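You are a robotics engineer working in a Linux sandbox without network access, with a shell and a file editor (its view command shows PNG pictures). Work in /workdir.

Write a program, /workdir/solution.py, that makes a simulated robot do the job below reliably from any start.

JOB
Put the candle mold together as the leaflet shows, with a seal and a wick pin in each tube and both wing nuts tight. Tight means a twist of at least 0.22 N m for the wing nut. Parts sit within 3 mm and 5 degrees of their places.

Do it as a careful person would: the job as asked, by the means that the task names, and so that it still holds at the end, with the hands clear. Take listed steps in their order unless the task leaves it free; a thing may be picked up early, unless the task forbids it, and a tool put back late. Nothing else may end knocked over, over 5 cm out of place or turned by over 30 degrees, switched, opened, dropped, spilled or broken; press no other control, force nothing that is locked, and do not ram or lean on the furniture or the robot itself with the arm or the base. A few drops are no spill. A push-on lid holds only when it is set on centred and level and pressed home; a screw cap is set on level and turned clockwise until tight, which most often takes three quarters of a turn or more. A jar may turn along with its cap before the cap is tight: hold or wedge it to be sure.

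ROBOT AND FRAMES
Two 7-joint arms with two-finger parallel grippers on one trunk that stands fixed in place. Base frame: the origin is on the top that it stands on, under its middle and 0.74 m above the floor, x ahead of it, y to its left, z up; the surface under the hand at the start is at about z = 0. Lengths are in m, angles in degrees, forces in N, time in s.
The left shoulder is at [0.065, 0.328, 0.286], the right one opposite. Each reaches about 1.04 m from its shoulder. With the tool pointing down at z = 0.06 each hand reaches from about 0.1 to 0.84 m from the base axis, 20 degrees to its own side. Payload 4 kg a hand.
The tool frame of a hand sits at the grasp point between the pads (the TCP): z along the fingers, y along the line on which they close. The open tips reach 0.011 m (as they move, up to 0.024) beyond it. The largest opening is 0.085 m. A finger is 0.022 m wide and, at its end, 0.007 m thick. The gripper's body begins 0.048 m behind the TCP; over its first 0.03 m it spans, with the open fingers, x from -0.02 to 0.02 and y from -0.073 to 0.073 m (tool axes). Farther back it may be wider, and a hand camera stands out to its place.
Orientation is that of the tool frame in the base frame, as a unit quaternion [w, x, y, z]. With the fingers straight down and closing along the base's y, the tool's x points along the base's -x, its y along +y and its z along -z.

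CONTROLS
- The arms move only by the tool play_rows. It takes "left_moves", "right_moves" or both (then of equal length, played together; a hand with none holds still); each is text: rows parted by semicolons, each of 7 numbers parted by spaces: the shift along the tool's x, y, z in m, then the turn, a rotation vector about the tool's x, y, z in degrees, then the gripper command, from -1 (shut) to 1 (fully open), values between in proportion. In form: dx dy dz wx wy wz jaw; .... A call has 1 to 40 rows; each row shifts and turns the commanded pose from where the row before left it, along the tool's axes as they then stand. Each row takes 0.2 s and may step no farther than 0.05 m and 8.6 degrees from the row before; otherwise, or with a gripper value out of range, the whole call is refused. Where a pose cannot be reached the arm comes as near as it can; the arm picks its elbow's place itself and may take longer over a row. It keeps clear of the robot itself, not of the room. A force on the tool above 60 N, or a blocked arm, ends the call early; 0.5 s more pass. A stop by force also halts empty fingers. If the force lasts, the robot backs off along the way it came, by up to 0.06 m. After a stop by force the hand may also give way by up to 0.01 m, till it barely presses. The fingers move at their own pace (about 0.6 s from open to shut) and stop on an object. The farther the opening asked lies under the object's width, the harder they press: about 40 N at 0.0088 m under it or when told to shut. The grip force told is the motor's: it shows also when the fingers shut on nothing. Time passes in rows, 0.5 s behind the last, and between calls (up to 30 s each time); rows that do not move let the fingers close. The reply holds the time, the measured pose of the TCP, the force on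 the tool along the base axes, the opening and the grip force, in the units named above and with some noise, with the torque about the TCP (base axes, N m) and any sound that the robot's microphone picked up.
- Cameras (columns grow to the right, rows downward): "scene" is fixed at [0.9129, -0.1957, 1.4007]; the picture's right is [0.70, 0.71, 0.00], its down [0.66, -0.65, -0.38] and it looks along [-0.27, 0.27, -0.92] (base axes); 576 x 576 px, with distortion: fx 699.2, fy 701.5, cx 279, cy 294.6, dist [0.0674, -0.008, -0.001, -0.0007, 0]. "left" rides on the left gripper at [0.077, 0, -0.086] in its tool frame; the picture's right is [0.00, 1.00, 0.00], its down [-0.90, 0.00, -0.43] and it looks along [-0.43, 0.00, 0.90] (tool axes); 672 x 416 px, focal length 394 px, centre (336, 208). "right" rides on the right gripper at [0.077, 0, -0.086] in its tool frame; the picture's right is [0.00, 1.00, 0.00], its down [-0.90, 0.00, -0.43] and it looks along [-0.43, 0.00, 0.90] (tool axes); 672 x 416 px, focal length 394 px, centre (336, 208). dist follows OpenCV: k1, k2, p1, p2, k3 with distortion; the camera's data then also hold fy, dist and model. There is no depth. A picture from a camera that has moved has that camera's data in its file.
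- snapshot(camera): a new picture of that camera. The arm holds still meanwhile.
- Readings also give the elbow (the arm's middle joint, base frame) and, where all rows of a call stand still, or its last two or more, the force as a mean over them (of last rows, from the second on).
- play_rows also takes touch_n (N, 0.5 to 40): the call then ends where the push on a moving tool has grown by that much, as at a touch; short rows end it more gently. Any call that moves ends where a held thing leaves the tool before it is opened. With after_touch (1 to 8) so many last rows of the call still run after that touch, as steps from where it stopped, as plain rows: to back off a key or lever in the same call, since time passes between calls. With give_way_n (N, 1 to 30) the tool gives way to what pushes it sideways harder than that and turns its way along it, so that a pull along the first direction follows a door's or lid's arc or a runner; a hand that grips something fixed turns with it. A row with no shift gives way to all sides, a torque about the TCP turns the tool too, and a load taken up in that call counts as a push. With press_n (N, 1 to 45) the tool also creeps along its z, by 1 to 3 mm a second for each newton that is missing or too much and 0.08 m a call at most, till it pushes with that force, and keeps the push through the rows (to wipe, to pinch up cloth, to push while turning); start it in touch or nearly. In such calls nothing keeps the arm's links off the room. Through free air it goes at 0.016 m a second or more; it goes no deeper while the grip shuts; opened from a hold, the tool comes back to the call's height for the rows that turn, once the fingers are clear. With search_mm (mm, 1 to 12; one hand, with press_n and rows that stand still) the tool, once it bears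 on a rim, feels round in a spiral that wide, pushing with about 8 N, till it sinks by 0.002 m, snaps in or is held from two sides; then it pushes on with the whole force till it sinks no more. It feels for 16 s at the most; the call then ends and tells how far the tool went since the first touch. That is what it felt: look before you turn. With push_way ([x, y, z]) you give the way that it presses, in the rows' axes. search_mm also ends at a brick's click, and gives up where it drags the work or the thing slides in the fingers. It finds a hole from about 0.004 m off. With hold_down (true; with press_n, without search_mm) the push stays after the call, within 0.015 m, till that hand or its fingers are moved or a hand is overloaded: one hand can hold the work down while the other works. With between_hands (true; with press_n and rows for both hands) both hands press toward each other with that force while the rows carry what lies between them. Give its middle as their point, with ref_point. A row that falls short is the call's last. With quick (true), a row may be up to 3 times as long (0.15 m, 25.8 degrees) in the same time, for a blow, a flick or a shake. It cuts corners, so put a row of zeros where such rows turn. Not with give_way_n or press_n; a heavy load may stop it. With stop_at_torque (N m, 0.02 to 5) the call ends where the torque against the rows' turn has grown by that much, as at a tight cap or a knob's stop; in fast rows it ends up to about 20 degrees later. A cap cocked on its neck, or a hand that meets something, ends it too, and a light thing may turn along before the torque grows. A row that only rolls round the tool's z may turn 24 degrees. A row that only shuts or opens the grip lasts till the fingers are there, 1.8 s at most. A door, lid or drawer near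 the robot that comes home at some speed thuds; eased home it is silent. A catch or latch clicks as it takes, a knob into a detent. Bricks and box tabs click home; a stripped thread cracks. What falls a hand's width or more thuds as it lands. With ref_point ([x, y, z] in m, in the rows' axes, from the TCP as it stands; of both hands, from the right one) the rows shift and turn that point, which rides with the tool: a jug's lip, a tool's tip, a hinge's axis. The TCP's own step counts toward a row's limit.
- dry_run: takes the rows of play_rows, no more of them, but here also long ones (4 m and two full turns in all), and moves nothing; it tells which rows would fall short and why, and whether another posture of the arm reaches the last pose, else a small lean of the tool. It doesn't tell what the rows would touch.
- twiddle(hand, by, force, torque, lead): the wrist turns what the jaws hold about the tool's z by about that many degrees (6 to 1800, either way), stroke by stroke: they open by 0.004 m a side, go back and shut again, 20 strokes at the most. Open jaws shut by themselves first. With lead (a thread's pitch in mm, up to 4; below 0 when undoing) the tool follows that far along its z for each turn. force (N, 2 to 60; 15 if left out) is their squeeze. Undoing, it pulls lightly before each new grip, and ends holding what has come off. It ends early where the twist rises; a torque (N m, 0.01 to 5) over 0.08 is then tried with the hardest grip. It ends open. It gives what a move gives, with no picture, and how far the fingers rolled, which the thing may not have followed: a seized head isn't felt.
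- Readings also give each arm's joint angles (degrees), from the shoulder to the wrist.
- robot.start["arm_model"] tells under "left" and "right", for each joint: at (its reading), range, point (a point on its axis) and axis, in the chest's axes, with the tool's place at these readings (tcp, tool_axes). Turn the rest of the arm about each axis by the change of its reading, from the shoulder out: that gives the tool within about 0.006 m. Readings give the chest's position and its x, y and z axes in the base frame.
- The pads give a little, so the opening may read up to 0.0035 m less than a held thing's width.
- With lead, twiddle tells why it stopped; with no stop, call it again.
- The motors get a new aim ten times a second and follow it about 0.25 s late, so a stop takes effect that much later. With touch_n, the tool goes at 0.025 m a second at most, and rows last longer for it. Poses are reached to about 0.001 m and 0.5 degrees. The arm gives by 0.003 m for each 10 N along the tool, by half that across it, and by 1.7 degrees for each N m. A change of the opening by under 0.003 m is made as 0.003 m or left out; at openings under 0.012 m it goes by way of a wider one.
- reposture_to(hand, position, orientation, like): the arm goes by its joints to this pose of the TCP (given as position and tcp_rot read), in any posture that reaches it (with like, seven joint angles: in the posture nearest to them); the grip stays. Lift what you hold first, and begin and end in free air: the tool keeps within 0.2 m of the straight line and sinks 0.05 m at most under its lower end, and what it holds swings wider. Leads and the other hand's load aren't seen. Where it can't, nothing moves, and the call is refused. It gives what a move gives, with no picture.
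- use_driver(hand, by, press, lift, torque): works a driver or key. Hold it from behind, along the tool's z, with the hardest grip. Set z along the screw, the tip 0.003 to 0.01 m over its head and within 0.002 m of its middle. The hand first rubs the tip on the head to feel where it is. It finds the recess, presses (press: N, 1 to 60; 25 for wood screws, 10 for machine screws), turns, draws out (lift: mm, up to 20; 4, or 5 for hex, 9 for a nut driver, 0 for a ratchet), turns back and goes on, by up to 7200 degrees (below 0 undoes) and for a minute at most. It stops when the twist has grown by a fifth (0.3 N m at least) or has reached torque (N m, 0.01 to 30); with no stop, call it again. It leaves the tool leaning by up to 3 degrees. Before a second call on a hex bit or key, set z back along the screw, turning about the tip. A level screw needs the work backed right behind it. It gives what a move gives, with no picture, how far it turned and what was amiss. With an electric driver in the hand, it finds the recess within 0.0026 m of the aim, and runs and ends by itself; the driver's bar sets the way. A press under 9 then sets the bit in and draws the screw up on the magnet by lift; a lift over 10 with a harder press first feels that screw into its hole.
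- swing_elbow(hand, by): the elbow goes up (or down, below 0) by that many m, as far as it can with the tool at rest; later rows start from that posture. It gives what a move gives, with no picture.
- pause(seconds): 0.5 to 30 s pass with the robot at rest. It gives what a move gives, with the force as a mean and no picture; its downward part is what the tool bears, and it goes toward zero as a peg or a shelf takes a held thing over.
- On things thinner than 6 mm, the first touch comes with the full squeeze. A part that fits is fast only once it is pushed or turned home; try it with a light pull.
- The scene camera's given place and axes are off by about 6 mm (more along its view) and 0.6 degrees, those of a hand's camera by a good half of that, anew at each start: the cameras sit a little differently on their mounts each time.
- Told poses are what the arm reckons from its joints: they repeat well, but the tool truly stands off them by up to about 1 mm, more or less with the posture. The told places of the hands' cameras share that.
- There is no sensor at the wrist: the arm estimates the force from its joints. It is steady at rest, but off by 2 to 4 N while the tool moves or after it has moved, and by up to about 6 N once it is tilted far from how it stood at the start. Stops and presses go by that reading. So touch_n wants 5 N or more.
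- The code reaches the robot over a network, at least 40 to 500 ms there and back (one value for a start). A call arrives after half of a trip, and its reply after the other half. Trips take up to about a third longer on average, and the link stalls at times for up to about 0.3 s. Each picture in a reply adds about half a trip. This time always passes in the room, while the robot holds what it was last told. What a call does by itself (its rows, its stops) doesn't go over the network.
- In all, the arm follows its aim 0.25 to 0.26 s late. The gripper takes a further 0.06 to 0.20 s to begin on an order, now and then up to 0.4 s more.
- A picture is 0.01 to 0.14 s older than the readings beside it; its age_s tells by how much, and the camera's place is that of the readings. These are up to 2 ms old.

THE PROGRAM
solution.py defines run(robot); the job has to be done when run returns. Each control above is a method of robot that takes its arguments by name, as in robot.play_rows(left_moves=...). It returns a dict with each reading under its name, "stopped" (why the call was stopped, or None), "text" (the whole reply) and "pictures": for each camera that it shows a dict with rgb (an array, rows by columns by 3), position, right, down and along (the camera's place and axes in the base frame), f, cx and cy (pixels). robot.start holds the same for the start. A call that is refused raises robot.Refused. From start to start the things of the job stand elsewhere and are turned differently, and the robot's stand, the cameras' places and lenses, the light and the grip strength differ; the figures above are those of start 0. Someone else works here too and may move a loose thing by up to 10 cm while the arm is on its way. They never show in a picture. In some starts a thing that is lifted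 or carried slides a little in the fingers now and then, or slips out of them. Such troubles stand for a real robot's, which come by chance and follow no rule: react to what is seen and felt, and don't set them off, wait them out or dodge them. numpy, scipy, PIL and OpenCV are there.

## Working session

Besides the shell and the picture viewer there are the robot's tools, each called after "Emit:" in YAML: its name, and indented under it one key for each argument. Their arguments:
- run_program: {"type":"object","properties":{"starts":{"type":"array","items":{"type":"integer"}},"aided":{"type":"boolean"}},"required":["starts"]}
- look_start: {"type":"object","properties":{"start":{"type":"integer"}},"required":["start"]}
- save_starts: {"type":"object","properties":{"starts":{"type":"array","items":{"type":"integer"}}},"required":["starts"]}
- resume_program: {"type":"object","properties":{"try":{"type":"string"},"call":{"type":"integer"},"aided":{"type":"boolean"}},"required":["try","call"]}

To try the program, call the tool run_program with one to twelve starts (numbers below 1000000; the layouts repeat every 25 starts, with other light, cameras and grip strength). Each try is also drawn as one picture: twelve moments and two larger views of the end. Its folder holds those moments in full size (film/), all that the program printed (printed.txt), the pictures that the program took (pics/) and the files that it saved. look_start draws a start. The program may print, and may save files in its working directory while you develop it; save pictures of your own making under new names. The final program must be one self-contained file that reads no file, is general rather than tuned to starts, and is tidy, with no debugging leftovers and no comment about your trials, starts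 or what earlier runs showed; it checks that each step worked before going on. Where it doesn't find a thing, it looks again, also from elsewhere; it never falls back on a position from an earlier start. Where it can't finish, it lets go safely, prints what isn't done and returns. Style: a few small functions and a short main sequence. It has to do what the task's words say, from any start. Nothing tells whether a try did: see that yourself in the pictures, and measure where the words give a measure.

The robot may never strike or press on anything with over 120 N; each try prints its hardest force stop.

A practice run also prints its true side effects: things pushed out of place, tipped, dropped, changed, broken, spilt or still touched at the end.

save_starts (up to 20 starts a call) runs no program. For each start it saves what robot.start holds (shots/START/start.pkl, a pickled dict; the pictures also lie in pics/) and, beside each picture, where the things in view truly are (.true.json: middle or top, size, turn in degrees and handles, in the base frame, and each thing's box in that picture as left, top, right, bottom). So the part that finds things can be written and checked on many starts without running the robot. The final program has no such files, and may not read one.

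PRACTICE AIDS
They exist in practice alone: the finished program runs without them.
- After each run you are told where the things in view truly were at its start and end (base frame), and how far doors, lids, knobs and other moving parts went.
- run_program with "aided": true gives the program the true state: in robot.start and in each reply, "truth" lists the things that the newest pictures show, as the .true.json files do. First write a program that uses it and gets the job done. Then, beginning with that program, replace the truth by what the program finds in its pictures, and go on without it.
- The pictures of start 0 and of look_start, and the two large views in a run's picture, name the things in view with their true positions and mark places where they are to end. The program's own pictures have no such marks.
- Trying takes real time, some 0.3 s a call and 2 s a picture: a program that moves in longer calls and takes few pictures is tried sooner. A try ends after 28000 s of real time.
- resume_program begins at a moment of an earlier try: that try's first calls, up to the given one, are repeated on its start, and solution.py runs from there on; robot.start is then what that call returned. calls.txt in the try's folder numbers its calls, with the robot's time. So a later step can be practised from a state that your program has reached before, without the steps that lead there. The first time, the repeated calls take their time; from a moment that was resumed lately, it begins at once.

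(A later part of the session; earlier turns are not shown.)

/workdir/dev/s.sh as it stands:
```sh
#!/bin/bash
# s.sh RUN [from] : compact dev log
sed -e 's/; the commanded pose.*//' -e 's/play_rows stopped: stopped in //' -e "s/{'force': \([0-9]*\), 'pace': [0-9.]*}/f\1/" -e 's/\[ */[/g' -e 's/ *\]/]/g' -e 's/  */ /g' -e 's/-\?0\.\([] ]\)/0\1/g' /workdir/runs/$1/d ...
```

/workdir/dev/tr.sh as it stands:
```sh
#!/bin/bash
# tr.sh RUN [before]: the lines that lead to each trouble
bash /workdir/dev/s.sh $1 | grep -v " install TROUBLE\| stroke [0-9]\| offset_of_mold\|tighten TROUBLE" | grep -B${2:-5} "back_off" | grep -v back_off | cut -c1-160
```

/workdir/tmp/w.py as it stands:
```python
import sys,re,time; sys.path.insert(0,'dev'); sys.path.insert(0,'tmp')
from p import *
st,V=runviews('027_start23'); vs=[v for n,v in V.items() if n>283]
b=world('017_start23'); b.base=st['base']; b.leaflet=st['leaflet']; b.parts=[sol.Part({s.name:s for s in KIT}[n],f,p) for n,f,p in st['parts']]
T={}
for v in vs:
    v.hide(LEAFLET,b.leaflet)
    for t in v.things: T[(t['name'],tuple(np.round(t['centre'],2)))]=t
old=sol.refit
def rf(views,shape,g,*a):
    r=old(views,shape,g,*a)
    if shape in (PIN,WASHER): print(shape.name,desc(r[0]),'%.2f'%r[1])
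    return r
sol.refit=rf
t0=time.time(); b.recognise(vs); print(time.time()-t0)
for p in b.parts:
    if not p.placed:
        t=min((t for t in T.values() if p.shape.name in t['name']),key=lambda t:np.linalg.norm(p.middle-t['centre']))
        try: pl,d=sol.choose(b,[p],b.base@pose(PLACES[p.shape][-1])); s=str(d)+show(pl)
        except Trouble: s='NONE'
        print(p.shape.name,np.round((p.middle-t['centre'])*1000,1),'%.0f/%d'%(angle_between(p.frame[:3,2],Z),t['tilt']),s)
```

```bash
cd /workdir && cat dev/w.py dev/chaos.py dev/h.py; bash dev/s.sh 028_start40 | head -60
```

```text
# ================= dev instrumentation
_NAMES={SEAL:'rubber seal',PIN:'wick pin',TUBE:'mold tube',PAN:'pouring pan',WASHER:'fiber washer',NUT:'wing nut'}
_G={}
def _t(): r=_G['robot']; return '#%d %.0fs'%(r.n,r.last['time_s'])
def _true(shape,frame):
    tr=_G['robot'].truth
    tr=[u for u in (tr['things'] if isinstance(tr,dict) else tr or []) if u['name']==_NAMES.get(shape)]
    if not tr: return ''
    c=carry(frame,shape.middle); u=min(tr,key=lambda u:np.linalg.norm(c-u['centre']))
    return 'err %s tilt %.1f/%s'%(np.round((c-u['centre'])*1000,1),angle_between(frame[:3,2],Z),u['tilt'])
def _wrap(owner,name,after,before=None):
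    old=owner[name] if isinstance(owner,dict) else getattr(owner,name)
    def new(*a,**k):
        m=before(*a,**k) if before else None
        try: r=old(*a,**k)
        except Trouble as e:
            log(_t(),' '+name,'TROUBLE',e); raise
        txt=after(r,m,*a,**k)
        if txt is not None: log(_t(),' '+name,txt)
        return r
    new.__name__=name
    owner.__setitem__(name,new) if isinstance(owner,dict) else setattr(owner,name,new)
def _plan(r,m,*a):
    p,direct=r; T=p.start.frame@p.grip; U=p.end.frame@p.grip
    c=carry(inverse(p.grip)@p.hold.axis,Z*p.hold.height*MM)
    return 's%.0f/d%.1f '%(c[0]/MM,(tip_reach(p.hold.width*MM)-c[2])/MM)+'%s %s %s e%.1f (%.1f/%.0f %.1f/%.0f) a%.0f lean %.0f>%.0f roll %.0f>%.0f at %s'%(p.part.shape.name,'direct' if direct else 'DOWN%d%s'%(angle_between(p.end.frame[:3,2],Z),'R'*p.hold.rough),p.arm.side[0],p.ease,p.start.ease,p.start.gap/MM-p.hold.width,p.end.ease,p.end.gap/MM-p.hold.width,angle_between(p.grip[:3,2],-Z),angle_between(T[:3,2],-Z),angle_between(U[:3,2],-Z),p.arm.polar(T)[5],p.arm.polar(U)[5],np.round(p.part.middle,3))
def _state(bench,*a):
    _G['bench']=bench; n=_G['robot'].n
    st=dict(k=_G.get('k',0),base=bench.base,leaflet=bench.leaflet,parts=[(p.shape.name,p.frame,p.placed) for p in bench.parts],arms=[{k:v for k,v in a.__dict__.items() if k not in('robot','load','plan')} for a in bench.arms])
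    _pickle.dump(st,open('state_%d.pkl'%n,'wb')); log(_t(),'=====',*[getattr(x,'name',x) for x in a])
def _rel(a,b): return 'd %s r %s'%(np.round((b-a)[:3,3]*1000,1),np.round(rotation_between(a,b),1))
def _instrument():
    g=globals()
    old=first_good
    def fg(fits): _G['fits']=[round(float(s),2) for _,s in fits]; return old(fits)
    g['first_good']=fg
    oldl=locate
    def lo(*a,**k): r=oldl(*a,**k); _G['share']=r[1]; return r
    g['locate']=lo
    oldp=persist
    def pe(step,bench,*things):
        _G['k']=_G.get('k',0)+1
        if _G['k']<_G.get('skip',0): return
        if UNTIL and _G['k']>UNTIL: raise Trouble('UNTIL')
        _state(bench,_G['k'],step.__name__,getattr(things[0],'shape',things[0])); return oldp(step,bench,*things)
    g['persist']=pe
    _wrap(g,'choose',_plan)
    _wrap(Bench,'inspect',lambda r,m,b,p,v,**k:'n%d %s %.2f moved %s %s'%(len(v),_G.get('fits'),_G['share'],_rel(m,p.frame),_true(p.shape,p.frame)),lambda b,p,*a,**k:p.frame.copy())
    _wrap(Bench,'recognise',lambda r,m,b,v:'%d views: '%len(v)+' '.join('%s %d'%(s.name,len(b.having(s,False))) for s in KIT))
    _wrap(Bench,'calibrate',lambda r,m,b,a,v,d:'%s n%d base %s corr %s'%(a.side,len(v),desc(b.base),_rel(np.eye(4),a.correction)))
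    _wrap(g,'grasp',lambda r,m,b,p:'width %.1f tool err %s'%(p.arm.opening*1000,_rel(p.part.frame@p.grip,p.arm.pose)))
    _wrap(g,'check_load',lambda r,m,a:'%s w %.1f grip %s %s'%(_G['fits'],a.opening*1000,'d %s r %s'%(np.round((a.grip-m)[:3,3]*1000,1),np.round(rotation_between(inverse(m),inverse(a.grip)),1)),_true(a.load.shape,a.pose@a.grip)),lambda a:a.grip.copy())
    _wrap(g,'offset_of_mold',lambda r,m,*a:'%s %.2f'%(np.round(r*1000,1),_G['share']))
    _wrap(Arm,'feel',lambda r,m,a,goal,**k:None if not k and not a.stopped and abs(r)<.0015 else '%s above %.1f xy %s F %s %s'%(k,r*1000,np.round((a.pose-goal)[:2,3]*1000,1),a.force,'touch' if a.stopped else ''))
    _wrap(Arm,'travel',lambda r,m,a,goal,gr:None if apart(a.pose[:3,3],goal[:3,3])<.004 and np.linalg.norm(rotation_between(a.pose,goal))<1.5 else 'SHORT %s %s'%(_rel(goal,a.pose),_G['robot'].last[a.side+'_joint angles']))
    _wrap(g,'fit_in_place',lambda r,m,v,shape,goal:'%s n%d %.2f d %s %s'%(shape.name,len(v),r[1],np.round((r[0]-goal)[:3,3]*1000,1),_true(shape,r[0])))
    _wrap(g,'start_thread',lambda r,m,a:str(r)+' '+desc(a.pose))
    for name in ('stroke','screw_tight'): _wrap(g,name,lambda r,m,a,*x:'%s '%(r and round(r))+desc(a.pose)+' w %.1f F %s T %s'%(a.opening*1000,a.force,_G['robot'].last[a.side+'_torque']))
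    _wrap(g,'rub',lambda r,m,a,rad:'%.1f z %.1f>%.1f xy %s F %s %s'%(rad*1000,m[2,3]*1000,a.pose[2,3]*1000,np.round((a.pose-m)[:2,3]*1000,1),a.force,a.stopped),lambda a,rad:a.pose.copy())
    _wrap(g,'set_down',lambda *a:'')
    _wrap(g,'back_off',lambda *a:'')
    for name in ('insert','press_home','install','tighten','straighten'): _wrap(g,name,lambda *a:None)
_run=run
STATE=None; LIMIT=7; UNTIL=0
def run(robot):
    robot=_G['robot']=Spy(robot,STATE[0] if STATE else 0); _instrument()
    if STATE:
        import base64
        st=_pickle.loads(base64.b64decode(STATE[1]))
        def init(b,robot):
            b.robot=robot; b.base=st['base']; b.leaflet=st['leaflet']; b.parts=[Part({s.name:s for s in KIT}[n],f,p) for n,f,p in st['parts']]; b.arms=[]; b.in_doubt=False
            for d in st['arms']:
                a=Arm.__new__(Arm); a.__dict__.update(d); a.robot=robot; a.load=a.plan=None; a.angles=d.get('angles',[0]*7); b.arms.append(a)
            for a,o in (b.arms,b.arms[::-1]): a.mishaps=[]; a.obstacles=np.vstack([balls(*MAST,.03,30),o.body(o.home())])
        Bench.__init__=init; uw=Arm.unwind; Arm.unwind=lambda a:None; Bench.get_bearings=lambda b:setattr(Arm,'unwind',uw)
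        _G['skip']=st.get('k',11)
    bo=back_off
    def limited(*a):
        _G['troubles']=_G.get('troubles',0)+1
        if _G['troubles']>LIMIT: raise RuntimeError('too many troubles')
        bo(*a)
    globals()['back_off']=limited
    try: _run(robot)
    except Exception: log(_tb.format_exc()); print('CRASH',_tb.format_exc()[-400:])
    log(_t(),'END cpu %.0f'%_time.process_time())
    if 'bench' in _G: _state(_G['bench'],'end')

_bring=bring; _cnt={}
def bring(bench,arm,frame):
    sh=arm.load.shape; _cnt[sh]=_cnt.get(sh,0)+1
    rng=np.random.default_rng(int(bench.base[0,3]*1e6)+len(sh.name))
    if sh in (SEAL,PIN,WASHER) and _cnt[sh]==1+rng.integers(KIT[sh]):
        arm.lift(rng.uniform(.02,.1)); arm.gap=arm.opening+.008; arm.move(shifted(arm.pose,np.array([.01,0,.06]))); log(_t(),'CHAOS',sh.name); arm.jaws(0.); raise Trouble('chaos')
    _bring(bench,arm,frame)
LIMIT=10


# ================= dev harness
import pickle as _pickle, time as _time, traceback as _tb
np.set_printoptions(precision=4,suppress=True,linewidth=200)
_LOG=open('dev.txt','w'); _print=print
def log(*a): _print(*a,file=_LOG,flush=True)
def desc(F): return 'p %s tilt %.1f>%.0f yaw %.1f'%(np.round(F[:3,3]*1000,1),angle_between(F[:3,2],Z),heading(F[:3,2]),heading(F[:3,0]))
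def _strip(r):
    r=dict(r); r['pictures']={k:{a:b for a,b in p.items() if a!='rgb'} for k,p in r.get('pictures',{}).items()}; return r
class Spy:
    def __init__(s,robot,n=0):
        s._r=robot; s.start=robot.start; s.Refused=robot.Refused; s.n=n; s.f=open('log.pkl','wb'); s.last=robot.start; s.truth=robot.start.get('truth')
        _pickle.dump((n,'start',{},_strip(robot.start)),s.f)
    def __getattr__(s,name):
        def call(**k):
            s.n+=1
            try: r=getattr(s._r,name)(**k)
            except s.Refused as e:
                _pickle.dump((s.n,name,k,str(e)),s.f); log('   REFUSED',s.n,name,e); raise
            _pickle.dump((s.n,name,k,_strip(r)),s.f); s.f.flush()
            if 'time_s' in r and 'left_position' in r: s.last=r
            if r.get('truth'): s.truth=r['truth']
            if r.get('stopped'): log('   #%d %s stopped: %s'%(s.n,name,r['stopped']))
            return r
        return call
#30 74s calibrate left n5 base p [405.7 97.7 8.8] tilt 0.0>0 yaw 43.3 corr d [1.1 8.2 7.6] r [0 0 -0.1]
#58 113s calibrate left n19 base p [405.7 97.7 8.8] tilt 0.0>0 yaw 43.6 corr d [0.5 7.6 7.5] r [-0.1 0.1 -0.4]
#58 113s calibrate right n5 base p [405.3 97.7 8.8] tilt 0.0>0 yaw 43.6 corr d [0.7 -4. 2.4] r [0.2 0.1 0.1]
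#58 113s recognise 19 views: seal 4 wick pin 4 tube 4 pan 1 washer 2 wing nut 2
#58 113s ===== 1 install seal
#58 113s choose s-0/d3.8 seal direct l e6.0 (3.7/16 3.3/16) a15 lean 7>15 roll -1>-46 at [0.732 0.15 0.012]
#59 133s travel SHORT d [3.5 -3.7 0.4] r [-0.2 0 0.3] [17.8, 38.3, 14.4, 74.6, -15.2, 48.6, -44.5]
#62 138s inspect n2 [0.96, 0.96] 0.96 moved d [-0.2 -0.1 0.7] r [1.4 -0.9 1.] err [-0.2 -0.5 0] tilt 14.5/15
#65 147s inspect n1 [0.99] 0.99 moved d [0.3 0 1.3] r [-1.1 0 2.2] err [0.3 -0.5 1.2] tilt 15.3/15
#68 151s grasp width 32.7 tool err d [0.2 0.2 -0.3] r [0.1 -0.1 -0.1]
#70 154s CHAOS seal
#71 155s install TROUBLE chaos
#77 161s back_off 
#81 169s fit_in_place seal n2 0.12 d [0.4 0.7 0.1] err [278.7 193.3 22.7] tilt 0.0/0
#111 212s recognise 14 views: seal 4 wick pin 4 tube 4 pan 1 washer 2 wing nut 2
#111 212s choose s0/d3.8 seal direct l e5.9 (3.1/16 3.4/16) a7 lean 7>7 roll 125>59 at [0.115 -0.219 0.009]
#116 235s inspect n2 [0.99, 0.99] 0.99 moved d [-0.2 0.7 0] r [0 0 -1.3] err [0.3 0.4 -0.3] tilt 0.0/0
#119 244s inspect n1 [0.97] 0.99 moved d [0.3 -0.1 0] r [0 0 -0.3] err [0.6 0.4 -0.2] tilt 0.0/0
#121 248s grasp width 33.3 tool err d [-0.2 0.1 0.6] r [0 -0.2 0.3]
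#124 253s check_load [0.96, 0.96, 0.95] w 33.3 grip d [-0.2 -0.1 0.5] r [0 0 0] err [-0.3 -0.5 0.4] tilt 0.4/0
#126 259s check_load [0.95, 0.95, 0.95] w 33.3 grip d [0.1 0 -0.1] r [0.1 0 0] err [-0.4 -0.6 0] tilt 0.3/0
#126 259s offset_of_mold [0 -0.1 0] 0.86
#128 263s feel f6 above 1.7 xy [0.2 -0.7] F [-0.5 0.7 5.2] 
#131 266s fit_in_place seal n1 0.83 d [1.1 -0.2 1.3] err [1.4 0.4 0.9] tilt 0.1/0
#131 266s ===== 2 install seal
#131 266s choose s0/d3.8 seal direct l e6.3 (2.8/16 3.5/16) a0 lean 0>0 roll -47>52 at [0.064 -0.156 0.009]
#136 276s inspect n2 [0.97, 0.96] 0.94 moved d [-0.1 0.6 0] r [0 0 2.8] err [0.1 -0.5 -0.3] tilt 0.0/0
#139 284s inspect n1 [0.99] 0.99 moved d [0.1 0 0] r [0 0 4.2] err [0.2 -0.5 -0.2] tilt 0.0/0
#142 289s grasp width 33.3 tool err d [-0.2 0.1 0] r [0 0.1 0.2]
#145 296s check_load [0.84, 0.83, 0.82] w 33.3 grip d [-0.2 0.4 0.5] r [0 -0.1 0] err [-0.4 -0.5 0.3] tilt 0.3/0
#147 302s check_load [0.91, 0.91, 0.91] w 33.3 grip d [0.1 0 -0.2] r [0 0 0] err [0.2 0.1 0.3] tilt 0.3/0
#147 302s offset_of_mold [0.1 -0.1 0] 0.84
#151 308s feel f6 above 4.7 xy [0.7 -0.5] F [0.7 0.4 1.] touch
#154 310s fit_in_place seal n1 0.89 d [0.3 -0.5 3.] err [-0.3 0.1 0.6] tilt 0.3/0
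#154 310s ===== 3 install seal
#154 310s choose s-0/d3.8 seal direct l e5.9 (3.5/16 3.3/16) a15 lean 15>15 roll -7>44 at [0.805 0.185 0.009]
#159 321s inspect n2 [0.94, 0.95] 0.96 moved d [-0.2 -0.5 0] r [0 0 0.6] err [-0.4 -0.1 -0.3] tilt 0.0/0
#162 330s inspect n1 [1.0] 1.00 moved d [-0.1 0 0] r [0 0 1.1] err [-0.5 -0.1 -0.2] tilt 0.0/0
#164 333s grasp width 33.3 tool err d [0.6 -0.6 0.3] r [0.3 0.4 -0.1]
#168 340s check_load [0.98, 0.99, 0.99] w 33.3 grip d [-0.2 0.3 0.8] r [0 0.1 0] err [-0.4 0.4 -0.1] tilt 0.4/1
#170 346s check_load [0.98, 0.98, 0.98] w 33.3 grip d [0.4 0.2 -0.5] r [0.1 0 0] err [0.3 -0.1 -0.1] tilt 0.2/0
#170 346s offset_of_mold [0.1 -0.2 0] 0.79
#173 351s feel f6 above 2.7 xy [0.9 -0.4] F [0.5 0.1 0.4] touch
#176 354s fit_in_place seal n1 0.72 d [1.1 -0.2 2.] err [0.4 -0.5 1.6] tilt 0.2/1
#176 354s ===== 4 install seal
#176 354s choose s-0/d3.8 seal DOWN100 l e0.5 (3.2/16 2.3/16) a75 lean 29>25 roll -28>-95 at [0.713 0.104 0.018]
#180 366s inspect n2 [1.0, 1.0] 1.00 moved d [-0.5 -0.7 0.9] r [-0.3 -1.2 0.8] err [-0.1 0.1 1.2] tilt 103.3/104
#184 380s inspect n1 [0.99] 0.99 moved d [0.3 0.2 -0.2] r [-0.2 0 0.4] err [0.1 0.4 1.1] tilt 103.1/104
#186 384s grasp TROUBLE the fingers did not get hold of the seal
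#186 384s install TROUBLE the fingers did not get hold of the seal
#192 390s back_off 
#197 397s fit_in_place seal n2 0.14 d [0.4 0.9 0.3] err [41.6 40.6 -0.1] tilt 0.0/1
#227 439s recognise 14 views: seal 1 wick pin 4 tube 4 pan 1 washer 2 wing nut 2
#227 439s choose s0/d3.8 seal DOWN100 l e-0.4 (3.4/16 2.7/16) a98 lean 17>2 roll -25>-94 at [0.713 0.103 0.017]
#231 466s inspect n2 [0.99, 1.0] 1.00 moved d [-0.2 -0.4 1.5] r [-0.5 -0.4 1.8] err [0.1 0 0.2] tilt 103.6/104
#235 483s inspect n1 [1.0] 1.00 moved d [0 -0.8 1.6] r [-0.1 0 -0.1] err [0.1 -0.8 1.7] tilt 103.5/104
#237 487s grasp width 36.3 tool err d [0.5 0.4 0.3] r [0 0.2 -0.3]
#242 502s feel f6 above 3.3 xy [0 -0.2] F [-0.9 1. 1.4] touch
#244 504s set_down 
#248 511s inspect n2 [0.01, 0.9] 0.95 moved d [-1.7 30.2 -2.5] r [2.3 -114.2 136.1] err [0.7 0 -0.4] tilt 180.0/180
```

```bash
cd /workdir && bash dev/s.sh 028_start40 | sed -n 60,130p
```

```text
#248 511s inspect n2 [0.01, 0.9] 0.95 moved d [-1.7 30.2 -2.5] r [2.3 -114.2 136.1] err [0.7 0 -0.4] tilt 180.0/180
#248 511s choose s-7/d3.8 seal DOWN100 l e-5.7 (2.5/16 2.4/16) a135 lean 45>35 roll -109>-61 at [0.626 0.393 0.018]
#254 534s inspect n1 [0.99] 0.95 moved d [0.1 0.1 0] r [0 0 -0.2] err [0.8 0.1 -0.4] tilt 180.0/180
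#256 539s feel f6 above 5.9 xy [0 0.2] F [0.7 0 0.2] touch
#258 541s grasp width 36.0 tool err d [0.1 -0.2 -1.1] r [0.2 0.2 0.3]
#265 559s feel f6 above 1.6 xy [-0.2 -0.3] F [-1. 1.1 3.] 
#267 562s set_down 
#272 569s inspect n2 [0.01, 0.98] 0.98 moved d [11.6 28.1 -2.5] r [27.2 -99. 117.8] err [-0.2 0.2 -0.4] tilt 180.0/180
#272 569s choose s-7/d3.8 seal DOWN100 l e-6.1 (2.6/16 1.4/16) a128 lean 52>28 roll -64>75 at [0.361 -0.118 0.018]
#279 597s inspect n1 [1.0] 1.00 moved d [-0.3 0.4 0] r [0 0 0.9] err [-0.5 0.6 -0.4] tilt 180.0/180
#282 602s feel f6 above 5.7 xy [0 0.2] F [-1.1 0.6 -1.2] touch
#284 604s grasp width 36.0 tool err d [0.2 -0.5 -1.1] r [-0.3 -0.3 -0.3]
#290 623s feel f6 above 1.6 xy [1. -0.5] F [-0.7 1.4 2.3] 
#292 626s set_down 
#297 633s inspect n2 [0.03, 0.93] 0.99 moved d [-18.1 -23.6 -2.5] r [77.5 23.4 -27.9] err [0.5 -0.4 -0.4] tilt 180.0/180
#297 633s choose s-7/d3.8 seal DOWN100 l e-5.1 (2.6/16 2.3/16) a128 lean 53>28 roll 68>-61 at [0.649 0.139 0.018]
#305 659s inspect n1 [0.98] 1.00 moved d [0.1 -0.9 0] r [0 0 -2.1] err [0.7 -1.3 -0.4] tilt 180.0/180
#308 664s feel f6 above 6.0 xy [-0.1 0.1] F [0.4 0 1.3] touch
#310 667s grasp width 35.6 tool err d [-0.7 0.1 -1.1] r [0 0.3 -0.1]
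#316 686s feel f6 above 0.8 xy [0.4 -0.6] F [0 0.3 -0.4] 
#318 688s set_down 
#323 696s inspect n2 [0.01, 0.99] 0.98 moved d [15.7 25.8 -2.5] r [29.2 -97.4 116.] err [0.4 -0.2 -0.4] tilt 180.0/180
#323 696s choose s-7/d3.8 seal DOWN100 l e-6.1 (2.5/16 1.4/16) a128 lean 53>28 roll -77>75 at [0.365 -0.12 0.018]
#331 724s inspect n1 [0.97] 0.98 moved d [-0.2 0.2 0] r [0 0 -0.8] err [0.2 0 -0.4] tilt 180.0/180
#333 729s feel f6 above 6.0 xy [0.1 0] F [1. 1.2 -0.4] touch
#335 732s grasp width 36.0 tool err d [0.5 -0.4 -1.2] r [0 0.1 0]
#341 750s feel f6 above 0.7 xy [0.7 -0.2] F [-0.5 1.2 2.1] 
#343 753s set_down 
#343 753s install TROUBLE the seal does not come to lie so that it can be fitted
#349 758s back_off 
#354 766s fit_in_place seal n2 0.13 d [-0.3 -0.9 -0.2] err [41. 38.8 -0.6] tilt 0.0/1
#382 806s recognise 14 views: seal 1 wick pin 4 tube 4 pan 1 washer 2 wing nut 2
#386 833s inspect n2 [0.97, 0.96] 0.99 moved d [-0.3 0.1 0] r [0 0 -0.1] err [0.5 0 -0.4] tilt 180.0/180
#393 856s inspect n1 [0.94] 0.95 moved d [0.2 -1. 0] r [0 0 1.8] err [0.7 -1. -0.4] tilt 180.0/180
#396 862s feel f6 above 5.8 xy [0 0.1] F [0.2 0.2 1.4] touch
#398 865s grasp width 36.3 tool err d [0.5 -0.4 -1.] r [-0.4 0 0]
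#404 883s feel f6 above 1.6 xy [0.1 0] F [-0.8 1.7 2.3] 
#406 885s set_down 
#411 893s inspect n2 [0.02, 0.97] 0.96 moved d [10.6 27.3 -2.5] r [29.5 -97.4 116.] err [0 -0.3 -0.4] tilt 180.0/180
#419 922s inspect n1 [0.98] 0.98 moved d [0 0.7 0] r [0 0 1.1] err [0.1 0.3 -0.4] tilt 180.0/180
#422 927s feel f6 above 4.5 xy [0.4 -0.2] F [-0.2 1.3 -0.9] touch
#424 930s grasp width 36.0 tool err d [-0.1 0.2 -1.5] r [0.2 0.2 0.3]
#430 949s feel f6 above 1.3 xy [0.2 0.1] F [-0.4 1.4 0.9] 
#432 952s set_down 
#437 959s inspect n2 [0.01, 0.94] 0.97 moved d [-13.4 -26.1 -2.5] r [77.9 21.8 -26.] err [0.4 0.7 -0.4] tilt 180.0/180
#445 984s inspect n1 [0.93] 0.99 moved d [0 -1. 0] r [0 0 1.] err [0.4 -0.3 -0.4] tilt 180.0/180
#447 989s feel f6 above 6.1 xy [0.4 -0.6] F [0.3 -0.3 1.] touch
#449 992s grasp width 36.3 tool err d [-0.6 0.5 -1.2] r [-0.1 0.1 0]
#455 1010s feel f6 above 1.4 xy [0 -0.5] F [0.3 1.4 2.8] 
#457 1012s set_down 
#462 1020s inspect n2 [0.01, 0.98] 0.96 moved d [14.9 27.1 -2.5] r [29.8 -97.3 116.1] err [0.3 0 -0.4] tilt 180.0/180
#470 1049s inspect n1 [0.94] 0.98 moved d [-0.2 0.2 0] r [0 0 -1.1] err [0.1 0.2 -0.4] tilt 180.0/180
#472 1053s feel f6 above 6.7 xy [0 0.3] F [0.6 1.8 -0.8] touch
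#474 1056s grasp width 35.3 tool err d [0.5 -0.9 -1.4] r [-0.3 0.1 0.3]
#480 1075s feel f6 above 0.7 xy [0.4 -0.4] F [0.7 0.3 -0.2] 
#482 1078s set_down 
#487 1085s inspect n2 [0.03, 0.95] 0.98 moved d [-16.1 -25.1 -2.5] r [77.8 22.3 -26.8] err [0 0.2 -0.4] tilt 180.0/180
#495 1111s inspect n1 [0.97] 0.99 moved d [-0.1 -0.7 0] r [0 0 0.3] err [-0.2 -0.5 -0.4] tilt 180.0/180
#497 1116s feel f6 above 6.2 xy [0.1 -0.1] F [0.1 -0.6 0.3] touch
#499 1118s grasp width 36.3 tool err d [-0.2 -0.8 -1.3] r [-0.3 0.1 0.1]
#505 1136s feel f6 above 1.3 xy [-0.3 0.1] F [-1. 1.6 3.2] 
#507 1139s set_down 
#507 1139s install TROUBLE the seal does not come to lie so that it can be fitted
#513 1144s back_off 
#518 1152s fit_in_place seal n2 0.13 d [0.2 0.7 -0.1] err [41.4 40.4 -0.5] tilt 0.0/1
#548 1195s recognise 14 views: seal 1 wick pin 4 tube 4 pan 1 washer 2 wing nut 2
#552 1229s inspect n2 [0.97, 0.97] 0.98 moved d [-0.2 -0.3 0] r [0 0 -0.1] err [-0.4 -0.5 -0.4] tilt 180.0/180
#559 1257s inspect n1 [1.0] 1.00 moved d [-0.2 0.8 0] r [0 0 1.3] err [-0.6 0.3 -0.4] tilt 180.0/180
#562 1262s feel f6 above 6.0 xy [0.3 0] F [0.5 0.8 -0.5] touch
#564 1265s grasp width 36.3 tool err d [0 -0.2 -1.] r [-0.2 0.1 -0.3]
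#570 1284s feel f6 above 1.4 xy [0.6 0.1] F [-1. 0.7 1.4] 
```

```bash
cd /workdir && bash dev/tr.sh 028_start1 7 | cut -c1-170
```

```text
#58 114s calibrate right n5 base p [447.5 134.4 8.5] tilt 0.0>0 yaw 54.2 corr d [-1. 0.4 -6.5] r [0.1 0 -0.3]
#58 114s recognise 19 views: seal 4 wick pin 4 tube 4 pan 1 washer 2 wing nut 2
#58 114s ===== 1 install seal
#58 114s choose s0/d3.8 seal direct l e6.6 (3.7/16 3.4/16) a7 lean 8>7 roll -3>-58 at [0.671 0.124 0.012]
#63 140s inspect n2 [0.96, 0.96] 0.96 moved d [-0.2 0 1.1] r [-0.4 -0.8 0] err [-1.3 0.6 0] tilt 14.4/15
#66 149s inspect TROUBLE the seal is not where it was
#66 149s grasp TROUBLE the seal is not where it was
--
#125 259s fit_in_place seal n1 0.86 d [-0.3 0.1 2.8] err [-0.6 0.9 -1.] tilt 0.2/0
#125 259s ===== 2 install seal
#125 259s choose s0/d3.8 seal direct l e7.2 (3.7/16 3.5/16) a0 lean 0>0 roll -27>55 at [0.242 -0.077 0.017]
#130 268s inspect n2 [0.98, 0.99] 0.99 moved d [0.1 0.4 0] r [0 0 -0.5] err [-0.5 0.9 -0.8] tilt 0.0/0
#133 277s inspect n1 [0.95] 0.95 moved d [0.2 -0.2 0] r [0 0 1.2] err [-0.2 0.7 -0.8] tilt 0.0/0
#136 282s grasp width 32.8 tool err d [0.2 0.1 0.4] r [0.1 0.2 0.1]
#138 285s CHAOS seal
--
#339 680s fit_in_place wick pin n1 0.64 d [0 0 0] err [-0.7 0.3 -0.7] tilt 3.8/4
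#339 680s ===== 12 install wick pin
#339 680s choose s0/d7.3 wick pin direct l e7.4 (3.8/16 3.7/16) a0 lean 1>0 roll -7>25 at [0.663 0.342 0.076]
#343 685s inspect n2 [0.83, 0.83] 0.14 moved d [0 0 0] r [-0.1 0.3 0] err [-0.8 0.4 -0.6] tilt 1.4/1
#346 690s inspect n1 [0.91] 0.06 moved d [0 0 0] r [-0.1 0.1 0] err [-0.7 0.4 -0.6] tilt 1.3/1
#348 694s grasp width 12.7 tool err d [0.1 -0.3 -0.1] r [0 0 0.4]
#350 696s CHAOS wick pin
--
#390 753s recognise 14 views: seal 0 wick pin 1 tube 4 pan 1 washer 2 wing nut 2
#394 775s inspect n2 [0.83, 0.83] 0.05 moved d [0 0 0] r [0 -0.1 0] err [-1.1 0.5 -0.6] tilt 2.3/3
#397 779s inspect n1 [0.93] 0.04 moved d [0 0 0] r [-0.1 0 0] err [-0.9 0.4 -0.6] tilt 2.2/3
#399 783s grasp width 12.7 tool err d [-0.1 0 0.3] r [0.2 -0.2 -0.1]
 #400 row 4 (left hand): the arm was blocked
#405 798s feel f6 above 1.7 xy [0.2 -0.5] F [3. 0.2 3.5] 
#407 800s set_down 
--
#465 921s set_down 
#470 928s inspect n2 [0.61, 0.55] 0.51 moved d [-0.9 -0.7 -2.] r [0.4 -0.7 0.3] err [-1. 1.2 -2.5] tilt 88.4/87
#470 928s choose s4/d3.0 wick pin DOWN88 l e-3.3 (3.5/16 3.1/16) a90 lean 2>2 roll 56>-70 at [0.425 -0.128 0.011]
#474 948s inspect n1 [0.44] 0.42 moved d [0.7 0 2.] r [-0.4 0.4 -0.3] err [-0.3 0.7 0] tilt 88.0/87
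#477 954s feel f6 above 2.6 xy [0.2 -0.4] F [0.4 0.2 4.] 
#479 956s grasp width 12.7 tool err d [0.2 -0.1 -3.8] r [0 0.2 -0.1]
 #480 row 4 (left hand): the held thing left the tool
--
#737 1423s check_load [0.62, 0.56, 0.64] w 39.6 grip d [-0.5 -0.1 0.8] r [0 0 0] err [-0.4 0.6 -3.2] tilt 0.1/1
#739 1428s feel f6 above 12.4 xy [-0.1 0.5] F [-1.2 -0.8 0] touch
#743 1431s check_load [0.6, 0.61, 0.63] w 39.6 grip d [0.2 0.3 -0.1] r [0.2 0.1 0] err [-0.7 0 -2.5] tilt 0.4/2
#747 1437s feel f6 above 14.4 xy [0.3 0] F [-0.1 1.5 -0.1] touch
#748 1439s insert TROUBLE the tube does not go into its place
#754 1455s feel f6 above 0.1 xy [0 -1.2] F [0.5 0.6 -1.6] 
#756 1458s set_down 
--
#831 1579s feel f6 above 13.5 xy [0.4 0.1] F [0.5 -0.3 0.1] touch
#835 1582s check_load [0.58, 0.51, 0.61] w 38.8 grip d [-0.4 0.1 -0.1] r [0.1 0.2 0] err [-0.5 0.6 -2.2] tilt 0.5/1
#839 1588s feel f6 above 12.0 xy [-1. 0.1] F [0.8 0.7 -1.5] touch
#843 1592s check_load [0.62, 0.59, 0.61] w 38.8 grip d [0 0.3 -0.1] r [0.2 0.1 0] err [-1. 1. -2.2] tilt 0.5/1
#847 1600s feel f6 above 0.4 xy [0.2 0.5] F [0.9 0.2 2.2] 
#850 1602s fit_in_place tube n1 0.29 d [-0.3 -0.7 -0.6] err [0.9 -2. -0.9] tilt 0.9/0
#854 1608s fit_in_place tube n2 0.41 d [0 0.1 -1.7] err [0.4 -1.2 -2.1] tilt 1.4/0
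--
#1008 1862s fit_in_place pan n1 0.58 d [-2.2 1.1 0.3] err [-0.6 -0.6 -0.3] tilt 0.3/0
#1008 1862s ===== 22 install washer
#1008 1862s choose s0/d4.0 washer direct l e3.6 (2.0/16 1.6/16) a0 lean 0>0 roll 1>-81 at [0.312 -0.209 0.021]
#1012 1872s inspect n2 [0.86, 0.87] 0.89 moved d [0.2 -0.1 0] r [0 0 -2.2] err [-0.3 0.2 -0.3] tilt 0.0/0
#1015 1882s inspect n1 [0.85] 0.84 moved d [-0.2 -0.2 0] r [0 0 0.4] err [-0.5 0.1 -0.3] tilt 0.0/0
#1017 1886s grasp width 23.9 tool err d [0 0 0.2] r [0.1 0.1 -0.1]
#1019 1889s CHAOS washer
--
#1122 2044s check_load [0.54, 0.54, 0.52] w 23.9 grip d [0.2 0 -0.2] r [0 0 0] err [-0.5 0.3 -0.1] tilt 0.4/179
#1125 2049s feel f6 above 15.7 xy [-0.2 0.2] F [1.1 -0.4 1.5] touch
#1129 2053s check_load [0.51, 0.51, 0.5] w 23.9 grip d [0 0 0] r [0 0 0] err [-0.1 0.5 -0.5] tilt 0.2/180
#1133 2059s feel f6 above 15.8 xy [0.6 0.3] F [3.3 0.9 0.9] touch
#1134 2060s insert TROUBLE the washer does not go into its place
#1139 2076s feel f6 above 1.6 xy [-0.3 0.8] F [-0.2 0.9 2.9] 
#1141 2078s set_down 
--
#1268 2273s check_load [0.69, 0.69, 0.69] w 23.9 grip d [-0.1 0 0] r [0 0 0] err [-0.8 0.1 0.3] tilt 0.3/1
#1272 2279s feel f6 above 15.8 xy [0.2 0.5] F [1.7 0 0.5] touch
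#1276 2283s check_load [0.68, 0.69, 0.7] w 23.9 grip d [0.1 0 -0.2] r [0 0 0] err [-0.2 0.1 -0.3] tilt 0.3/0
#1280 2289s feel f6 above 16.2 xy [0.3 -0.1] F [0.4 -0.8 0.9] touch
#1281 2290s insert TROUBLE the washer does not go into its place
#1286 2305s feel f6 above 0.9 xy [0.5 0.1] F [0.8 -1.5 1.] 
#1288 2307s set_down 
--
 File "solution.py", line 1595, in assemble
 persist(install, bench, shape, bench.base @ pose(place))
 ~~~~~~~^^^^^^^^^^^^^^^^^^^^^^^^^^^^^^^^^^^^^^^^^^^^^^^^^
 File "solution.py", line 1687, in pe
 _state(bench,_G['k'],step.__name__,getattr(things[0],'shape',things[0])); return oldp(step,bench,*things)
 ~~~~^^^^^^^^^^^^^^^^^^^^
 File "solution.py", line 1584, in persist
```

```bash
cd /workdir && bash dev/s.sh 028_start1 | awk '{n=substr($1,2)+0} n>=397 && n<=860' | grep -v "offset_of" | cut -c1-150
```

```text
#397 779s inspect n1 [0.93] 0.04 moved d [0 0 0] r [-0.1 0 0] err [-0.9 0.4 -0.6] tilt 2.2/3
#399 783s grasp width 12.7 tool err d [-0.1 0 0.3] r [0.2 -0.2 -0.1]
 #400 row 4 (left hand): the arm was blocked
#400 785s install TROUBLE the left arm was stopped: stopped in row 4 (left hand): the arm was blocked
#405 798s feel f6 above 1.7 xy [0.2 -0.5] F [3. 0.2 3.5] 
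#407 800s set_down 
#412 806s back_off 
#416 810s fit_in_place wick pin n2 0.08 d [0 0 0] err [32.3 43.6 -0.6] tilt 1.4/4
#446 856s recognise 14 views: seal 0 wick pin 1 tube 4 pan 1 washer 2 wing nut 2
#446 856s choose s0/d5.0 wick pin DOWN88 l e-0.0 (3.7/16 3.3/16) a82 lean 6>5 roll -6>56 at [0.649 0.322 0.014]
#450 881s inspect n2 [0.65, 0.54] 0.64 moved d [0.1 1.5 -4.8] r [-2.3 0.6 -14.] err [-0.6 1.3 -2.] tilt 85.7/88
#450 881s choose s0/d5.0 wick pin DOWN88 l e0.3 (3.6/16 3.2/16) a75 lean 11>13 roll -6>57 at [0.649 0.323 0.012]
#453 895s inspect n1 [0.54] 0.52 moved d [0.5 1.8 3.8] r [2.3 1.1 -1.3] err [-0.4 1.9 -1.] tilt 88.0/88
#456 900s feel f6 above 6.6 xy [0.9 0] F [0.1 0.9 1.4] touch
#458 902s grasp width 12.7 tool err d [-2.3 -1. 0.6] r [0.1 0.1 0.1]
#463 918s feel f6 above 1.0 xy [0.2 -0.5] F [0.4 -0.2 2.2] 
#465 921s set_down 
#470 928s inspect n2 [0.61, 0.55] 0.51 moved d [-0.9 -0.7 -2.] r [0.4 -0.7 0.3] err [-1. 1.2 -2.5] tilt 88.4/87
#470 928s choose s4/d3.0 wick pin DOWN88 l e-3.3 (3.5/16 3.1/16) a90 lean 2>2 roll 56>-70 at [0.425 -0.128 0.011]
#474 948s inspect n1 [0.44] 0.42 moved d [0.7 0 2.] r [-0.4 0.4 -0.3] err [-0.3 0.7 0] tilt 88.0/87
#477 954s feel f6 above 2.6 xy [0.2 -0.4] F [0.4 0.2 4.] 
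#479 956s grasp width 12.7 tool err d [0.2 -0.1 -3.8] r [0 0.2 -0.1]
 #480 row 4 (left hand): the held thing left the tool
#480 958s install TROUBLE the left arm was stopped: stopped in row 4 (left hand): the held thing left the tool
#486 964s back_off 
#490 971s fit_in_place wick pin n2 0.06 d [0 0 0] err [35.3 44.5 -0.7] tilt 3.4/4
#519 1014s recognise 14 views: seal 0 wick pin 1 tube 4 pan 1 washer 2 wing nut 2
#519 1014s choose s-7/d3.0 wick pin direct l e-3.4 (2.1/16 2.5/16) a52 lean 36>52 roll 54>82 at [0.422 -0.128 0.013]
#524 1037s inspect n2 [0.6, 0.64] 0.66 moved d [-0.2 -1.1 -0.1] r [0 -0.6 -7.1] err [-0.1 -0.1 0] tilt 88.0/87
#524 1037s choose s0/d3.0 wick pin DOWN88 l e-2.5 (3.4/16 3.1/16) a90 lean 9>2 roll 53>-69 at [0.422 -0.128 0.013]
#527 1054s inspect n1 [0.72] 0.74 moved d [-0.2 1. 0.1] r [0 0.5 2.8] err [-0.3 0.3 0] tilt 88.0/87
#530 1059s feel f6 above 4.3 xy [0.1 -1.7] F [-1.4 -0.3 5.7] 
#532 1062s grasp width 12.7 tool err d [0.1 -1.3 -3.] r [0 0.1 0.1]
#536 1078s feel f6 above 0.5 xy [0 -0.1] F [0.8 1.9 1.3] 
#538 1080s set_down 
#543 1087s inspect n2 [0.69, 0.7] 0.77 moved d [-0.6 -0.9 -0.1] r [0 0.5 7.6] err [0.3 0.5 0] tilt 88.0/88
#543 1087s choose s0/d3.0 wick pin DOWN88 l e-1.9 (3.3/16 3.3/16) a82 lean 9>5 roll -69>56 at [0.395 -0.169 0.013]
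#546 1106s inspect n1 [0.59] 0.59 moved d [0.3 -0.4 0.1] r [0 0.4 -2.1] err [0.2 0.3 0] tilt 88.0/88
#549 1112s feel f6 above 6.6 xy [0.2 -0.2] F [-0.2 0.7 0.5] touch
#551 1114s grasp width 12.7 tool err d [0.4 1.2 -1.4] r [0 -0.4 -0.1]
#556 1130s feel f6 above 0.3 xy [0.2 0.1] F [0.4 0.9 1.8] 
#558 1133s set_down 
#563 1140s inspect n2 [0.57, 0.53] 0.46 moved d [-1.2 0 0] r [0 -0.3 -5.1] err [-0.4 1.4 0] tilt 88.0/87
#563 1140s choose s-7/d3.0 wick pin direct l e-3.1 (3.1/16 2.4/16) a60 lean 28>60 roll 55>82 at [0.425 -0.127 0.013]
#568 1155s inspect n1 [0.35] 0.31 moved d [0.4 -0.6 0] r [0.1 -0.8 -1.2] err [0 1.7 0] tilt 88.0/87
#571 1160s feel f6 above 6.3 xy [0.1 -1.] F [2.5 1.4 1.] touch
#573 1162s grasp width 12.7 tool err d [-0.6 0.6 -1.] r [0.1 0.3 0.1]
#580 1172s check_load [0.45, 0.64] w 12.7 grip d [3.3 0.1 -3.3] r [0 0 0] err [2. 4.5 -1.1] tilt 0.3/1
#583 1179s check_load [0.53, 0.67] w 12.7 grip d [-3.7 -0.2 5.9] r [0 0 0] err [-1.1 -1.8 -1.1] tilt 0.3/1
#587 1187s feel f6 above 1.3 xy [-0.1 0.8] F [0.7 1. -1.1] touch
#590 1190s fit_in_place wick pin n1 0.45 d [0 0 0] err [1.1 0.4 -0.8] tilt 4.6/3
#597 1200s fit_in_place wick pin n2 0.67 d [0 0 0] err [0.6 -0.9 -0.7] tilt 3.4/3
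#597 1200s ===== 13 install tube
#597 1200s choose s0/d12.5 tube direct l e6.5 (3.8/16 2.7/16) a0 lean 0>0 roll -6>-57 at [0.297 -0.021 0.058]
#601 1206s inspect n2 [0.84, 0.83] 0.84 moved d [0 0.1 0] r [0 0 -3.2] err [-1.1 0.8 -0.5] tilt 0.0/0
#604 1213s inspect n1 [0.66] 0.66 moved d [0.3 -0.1 0] r [0 0 -3.] err [-0.8 0.6 -0.5] tilt 0.0/0
#607 1218s grasp width 38.8 tool err d [-0.4 0.3 0.3] r [-0.3 0 0]
#610 1222s check_load [0.78, 0.83, 0.64] w 38.8 grip d [-0.5 -0.5 0.9] r [-0.5 0 0] err [0 1.4 -1.5] tilt 0.6/1
#615 1231s check_load [0.73, 0.64, 0.73] w 38.8 grip d [-0.2 0.1 0.9] r [0 -0.2 0] err [0 1.4 -2.] tilt 0.2/0
#619 1239s feel f6 above 0.2 xy [0 -0.2] F [-0.6 1.6 -0.7] 
#622 1241s fit_in_place tube n1 0.47 d [-1.1 0.8 -0.7] err [-0.1 -0.6 -1.] tilt 0.4/0
#622 1241s ===== 14 install tube
#622 1241s choose s0/d12.5 tube direct l e6.4 (3.8/16 2.7/16) a0 lean 0>0 roll -7>-65 at [0.6 0.505 0.058]
#626 1249s inspect n2 [0.78, 0.78] 0.78 moved d [0.1 0.1 0] r [0 0 -0.7] err [-0.8 -0.4 -0.5] tilt 0.0/0
#629 1256s inspect n1 [0.75] 0.78 moved d [0.3 -0.2 0] r [0 0 2.7] err [-0.4 -0.6 -0.5] tilt 0.0/0
#632 1260s grasp width 39.2 tool err d [-0.5 0.4 0.4] r [0 0 -0.4]
#635 1267s check_load [0.74, 0.74, 0.73] w 39.2 grip d [0.2 -0.3 0.5] r [0.2 0.1 0] err [-0.7 0.7 -0.9] tilt 0.5/0
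#640 1275s check_load [0.7, 0.62, 0.69] w 39.2 grip d [-0.1 0.1 1.1] r [0.1 -0.3 0] err [-0.4 0.8 -1.8] tilt 0.3/0
#642 1281s feel f6 above 0.3 xy [0.3 0.2] F [-1. 0.9 0.4] 
#645 1284s fit_in_place tube n1 0.43 d [-0.9 0.2 -0.7] err [0 -1.5 -1.] tilt 0.6/0
#649 1291s fit_in_place tube n2 0.76 d [0.5 -1.3 -1.1] err [0.2 -1.9 -1.4] tilt 2.0/0
#649 1291s ===== 15 install tube
#649 1291s choose s0/d12.5 tube direct l e6.1 (3.4/16 2.8/16) a0 lean 0>0 roll 91>47 at [0.144 -0.223 0.05]
#653 1298s inspect n2 [0.8, 0.8] 0.86 moved d [0.1 -0.1 0] r [0 0 0.2] err [-0.2 0.2 0] tilt 0.0/0
#656 1304s inspect n1 [0.69] 0.69 moved d [0.2 -0.1 0] r [0 0 1.2] err [0 0 0] tilt 0.0/0
#659 1309s grasp width 39.6 tool err d [-0.1 -0.7 0.3] r [0.3 0 -0.2]
#662 1315s check_load [0.9, 0.9, 0.9] w 39.6 grip d [0.2 0 0.7] r [-0.5 0 0] err [0 0.3 -0.9] tilt 0.6/0
#667 1324s check_load [0.87, 0.87, 0.76] w 39.6 grip d [0.1 -0.1 0] r [-0.1 0 0] err [-0.4 -0.4 -0.7] tilt 0.1/0
#670 1330s feel f6 above 1.6 xy [0.2 -0.1] F [0.5 1.3 1.5] touch
#673 1332s fit_in_place tube n1 0.29 d [1.2 -0.1 -0.4] err [1.9 -2.1 -0.7] tilt 1.0/0
#677 1338s fit_in_place tube n2 0.84 d [-1. 1.9 -0.4] err [-0.2 -0.1 -0.7] tilt 0.8/0
#677 1338s ===== 16 install tube
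#677 1338s choose s0/d12.5 tube direct l e5.6 (3.7/16 2.5/16) a7 lean 7>7 roll -2>-80 at [0.755 0.284 0.058]
#681 1345s inspect n2 [0.8, 0.8] 0.78 moved d [0.2 -0.2 0] r [0 0 0] err [-1.2 0.2 -0.5] tilt 0.0/0
#684 1351s inspect n1 [0.63] 0.70 moved d [0.5 -0.1 0] r [0 0 3.7] err [-0.6 0.1 -0.5] tilt 0.0/0
#687 1356s grasp width 39.6 tool err d [0.4 -0.2 -0.6] r [0 0.2 -0.1]
#691 1362s check_load [0.66, 0.69, 0.7] w 39.6 grip d [-0.4 -0.3 1.3] r [-0.3 0.1 0] err [-0.5 0.4 -1.6] tilt 0.3/1
#696 1371s check_load [0.66, 0.49, 0.62] w 39.6 grip d [0.2 0 0.4] r [-0.1 -0.2 0] err [-1. 0.8 -2.3] tilt 0.3/0
#700 1378s feel f6 above 11.8 xy [-0.8 0.4] F [-0.2 2.1 -0.1] touch
#703 1380s check_load [0.59, 0.5, 0.6] w 39.6 grip d [-0.1 0.1 0] r [0.1 0.3 0] err [-0.9 1. -2.7] tilt 0.6/1
#706 1386s feel f6 above 12.3 xy [-0.4 0.1] F [-0.2 0.7 0.5] touch
#709 1388s check_load [0.59, 0.51, 0.59] w 39.6 grip d [-0.2 0.1 0] r [0.1 0.1 0] err [-0.4 0.8 -1.8] tilt 0.1/1
#711 1392s feel f6 above 13.9 xy [0 0.4] F [-0.6 -0.8 -0.2] touch
#715 1396s check_load [0.62, 0.51, 0.58] w 39.6 grip d [-0.2 0 0] r [0 0.1 0] err [-0.9 0.5 -1.5] tilt 0.1/1
#717 1400s feel f6 above 12.2 xy [-1.1 -0.5] F [0.5 0.8 -2.4] touch
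#721 1404s check_load [0.66, 0.53, 0.59] w 39.6 grip d [-0.1 0.1 0] r [0.1 0.1 0] err [-1.1 1.1 -2.2] tilt 0.4/0
#725 1410s feel f6 above 11.0 xy [-0.1 0.1] F [0.6 0.1 -1.2] touch
#729 1414s check_load [0.58, 0.62, 0.63] w 39.6 grip d [0 0.3 0] r [0.2 0.3 0] err [-0.8 -0.4 -2.1] tilt 0.3/1
#733 1420s feel f6 above 14.3 xy [0.2 -0.6] F [0 0.5 -0.9] touch
#737 1423s check_load [0.62, 0.56, 0.64] w 39.6 grip d [-0.5 -0.1 0.8] r [0 0 0] err [-0.4 0.6 -3.2] tilt 0.1/1
#739 1428s feel f6 above 12.4 xy [-0.1 0.5] F [-1.2 -0.8 0] touch
#743 1431s check_load [0.6, 0.61, 0.63] w 39.6 grip d [0.2 0.3 -0.1] r [0.2 0.1 0] err [-0.7 0 -2.5] tilt 0.4/2
#747 1437s feel f6 above 14.4 xy [0.3 0] F [-0.1 1.5 -0.1] touch
#748 1439s insert TROUBLE the tube does not go into its place
#748 1439s install TROUBLE the tube does not go into its place
#754 1455s feel f6 above 0.1 xy [0 -1.2] F [0.5 0.6 -1.6] 
#756 1458s set_down 
#761 1463s back_off 
#765 1468s fit_in_place tube n2 0.19 d [0 -0.2 -1.8] err [35.5 44.9 -2.1] tilt 0.2/0
#794 1512s recognise 14 views: seal 0 wick pin 0 tube 1 pan 1 washer 2 wing nut 2
#798 1529s inspect n2 [0.77, 0.76] 0.81 moved d [0.1 0 0] r [0 0 0.8] err [-0.5 0.8 -0.5] tilt 0.0/0
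#801 1535s inspect n1 [0.56] 0.62 moved d [0.2 0 0] r [0 0 4.4] err [-0.3 0.8 -0.5] tilt 0.0/0
#804 1540s grasp width 39.2 tool err d [-0.2 -0.2 0.7] r [-0.1 0 0]
#808 1546s check_load [0.71, 0.69, 0.69] w 39.2 grip d [-0.3 -0.4 1.3] r [-0.4 0.1 -0.1] err [-0.7 0.4 -1.8] tilt 0.2/0
#813 1555s check_load [0.65, 0.55, 0.62] w 39.2 grip d [0.1 0 0.5] r [0 -0.2 0] err [-1. 0.9 -2.1] tilt 0.2/1
#817 1561s feel f6 above 14.0 xy [0.5 -0.4] F [1.1 0.5 0.7] touch
#820 1564s check_load [0.64, 0.57, 0.59] w 39.2 grip d [0.1 0.3 -0.1] r [0.2 0.1 0] err [-0.5 0.6 -1.8] tilt 0.3/1
#824 1570s feel f6 above 13.6 xy [0.6 -0.3] F [1.4 1.2 -0.1] touch
#827 1572s check_load [0.58, 0.62, 0.62] w 39.2 grip d [-0.6 0.4 -0.1] r [0.3 0.5 0] err [-0.9 1. -1.9] tilt 0.7/2
#831 1579s feel f6 above 13.5 xy [0.4 0.1] F [0.5 -0.3 0.1] touch
#835 1582s check_load [0.58, 0.51, 0.61] w 38.8 grip d [-0.4 0.1 -0.1] r [0.1 0.2 0] err [-0.5 0.6 -2.2] tilt 0.5/1
#839 1588s feel f6 above 12.0 xy [-1. 0.1] F [0.8 0.7 -1.5] touch
#843 1592s check_load [0.62, 0.59, 0.61] w 38.8 grip d [0 0.3 -0.1] r [0.2 0.1 0] err [-1. 1. -2.2] tilt 0.5/1
#847 1600s feel f6 above 0.4 xy [0.2 0.5] F [0.9 0.2 2.2] 
#850 1602s fit_in_place tube n1 0.29 d [-0.3 -0.7 -0.6] err [0.9 -2. -0.9] tilt 0.9/0
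#854 1608s fit_in_place tube n2 0.41 d [0 0.1 -1.7] err [0.4 -1.2 -2.1] tilt 1.4/0
#854 1608s install TROUBLE the tube is not to be seen in its place
#860 1615s back_off 
```

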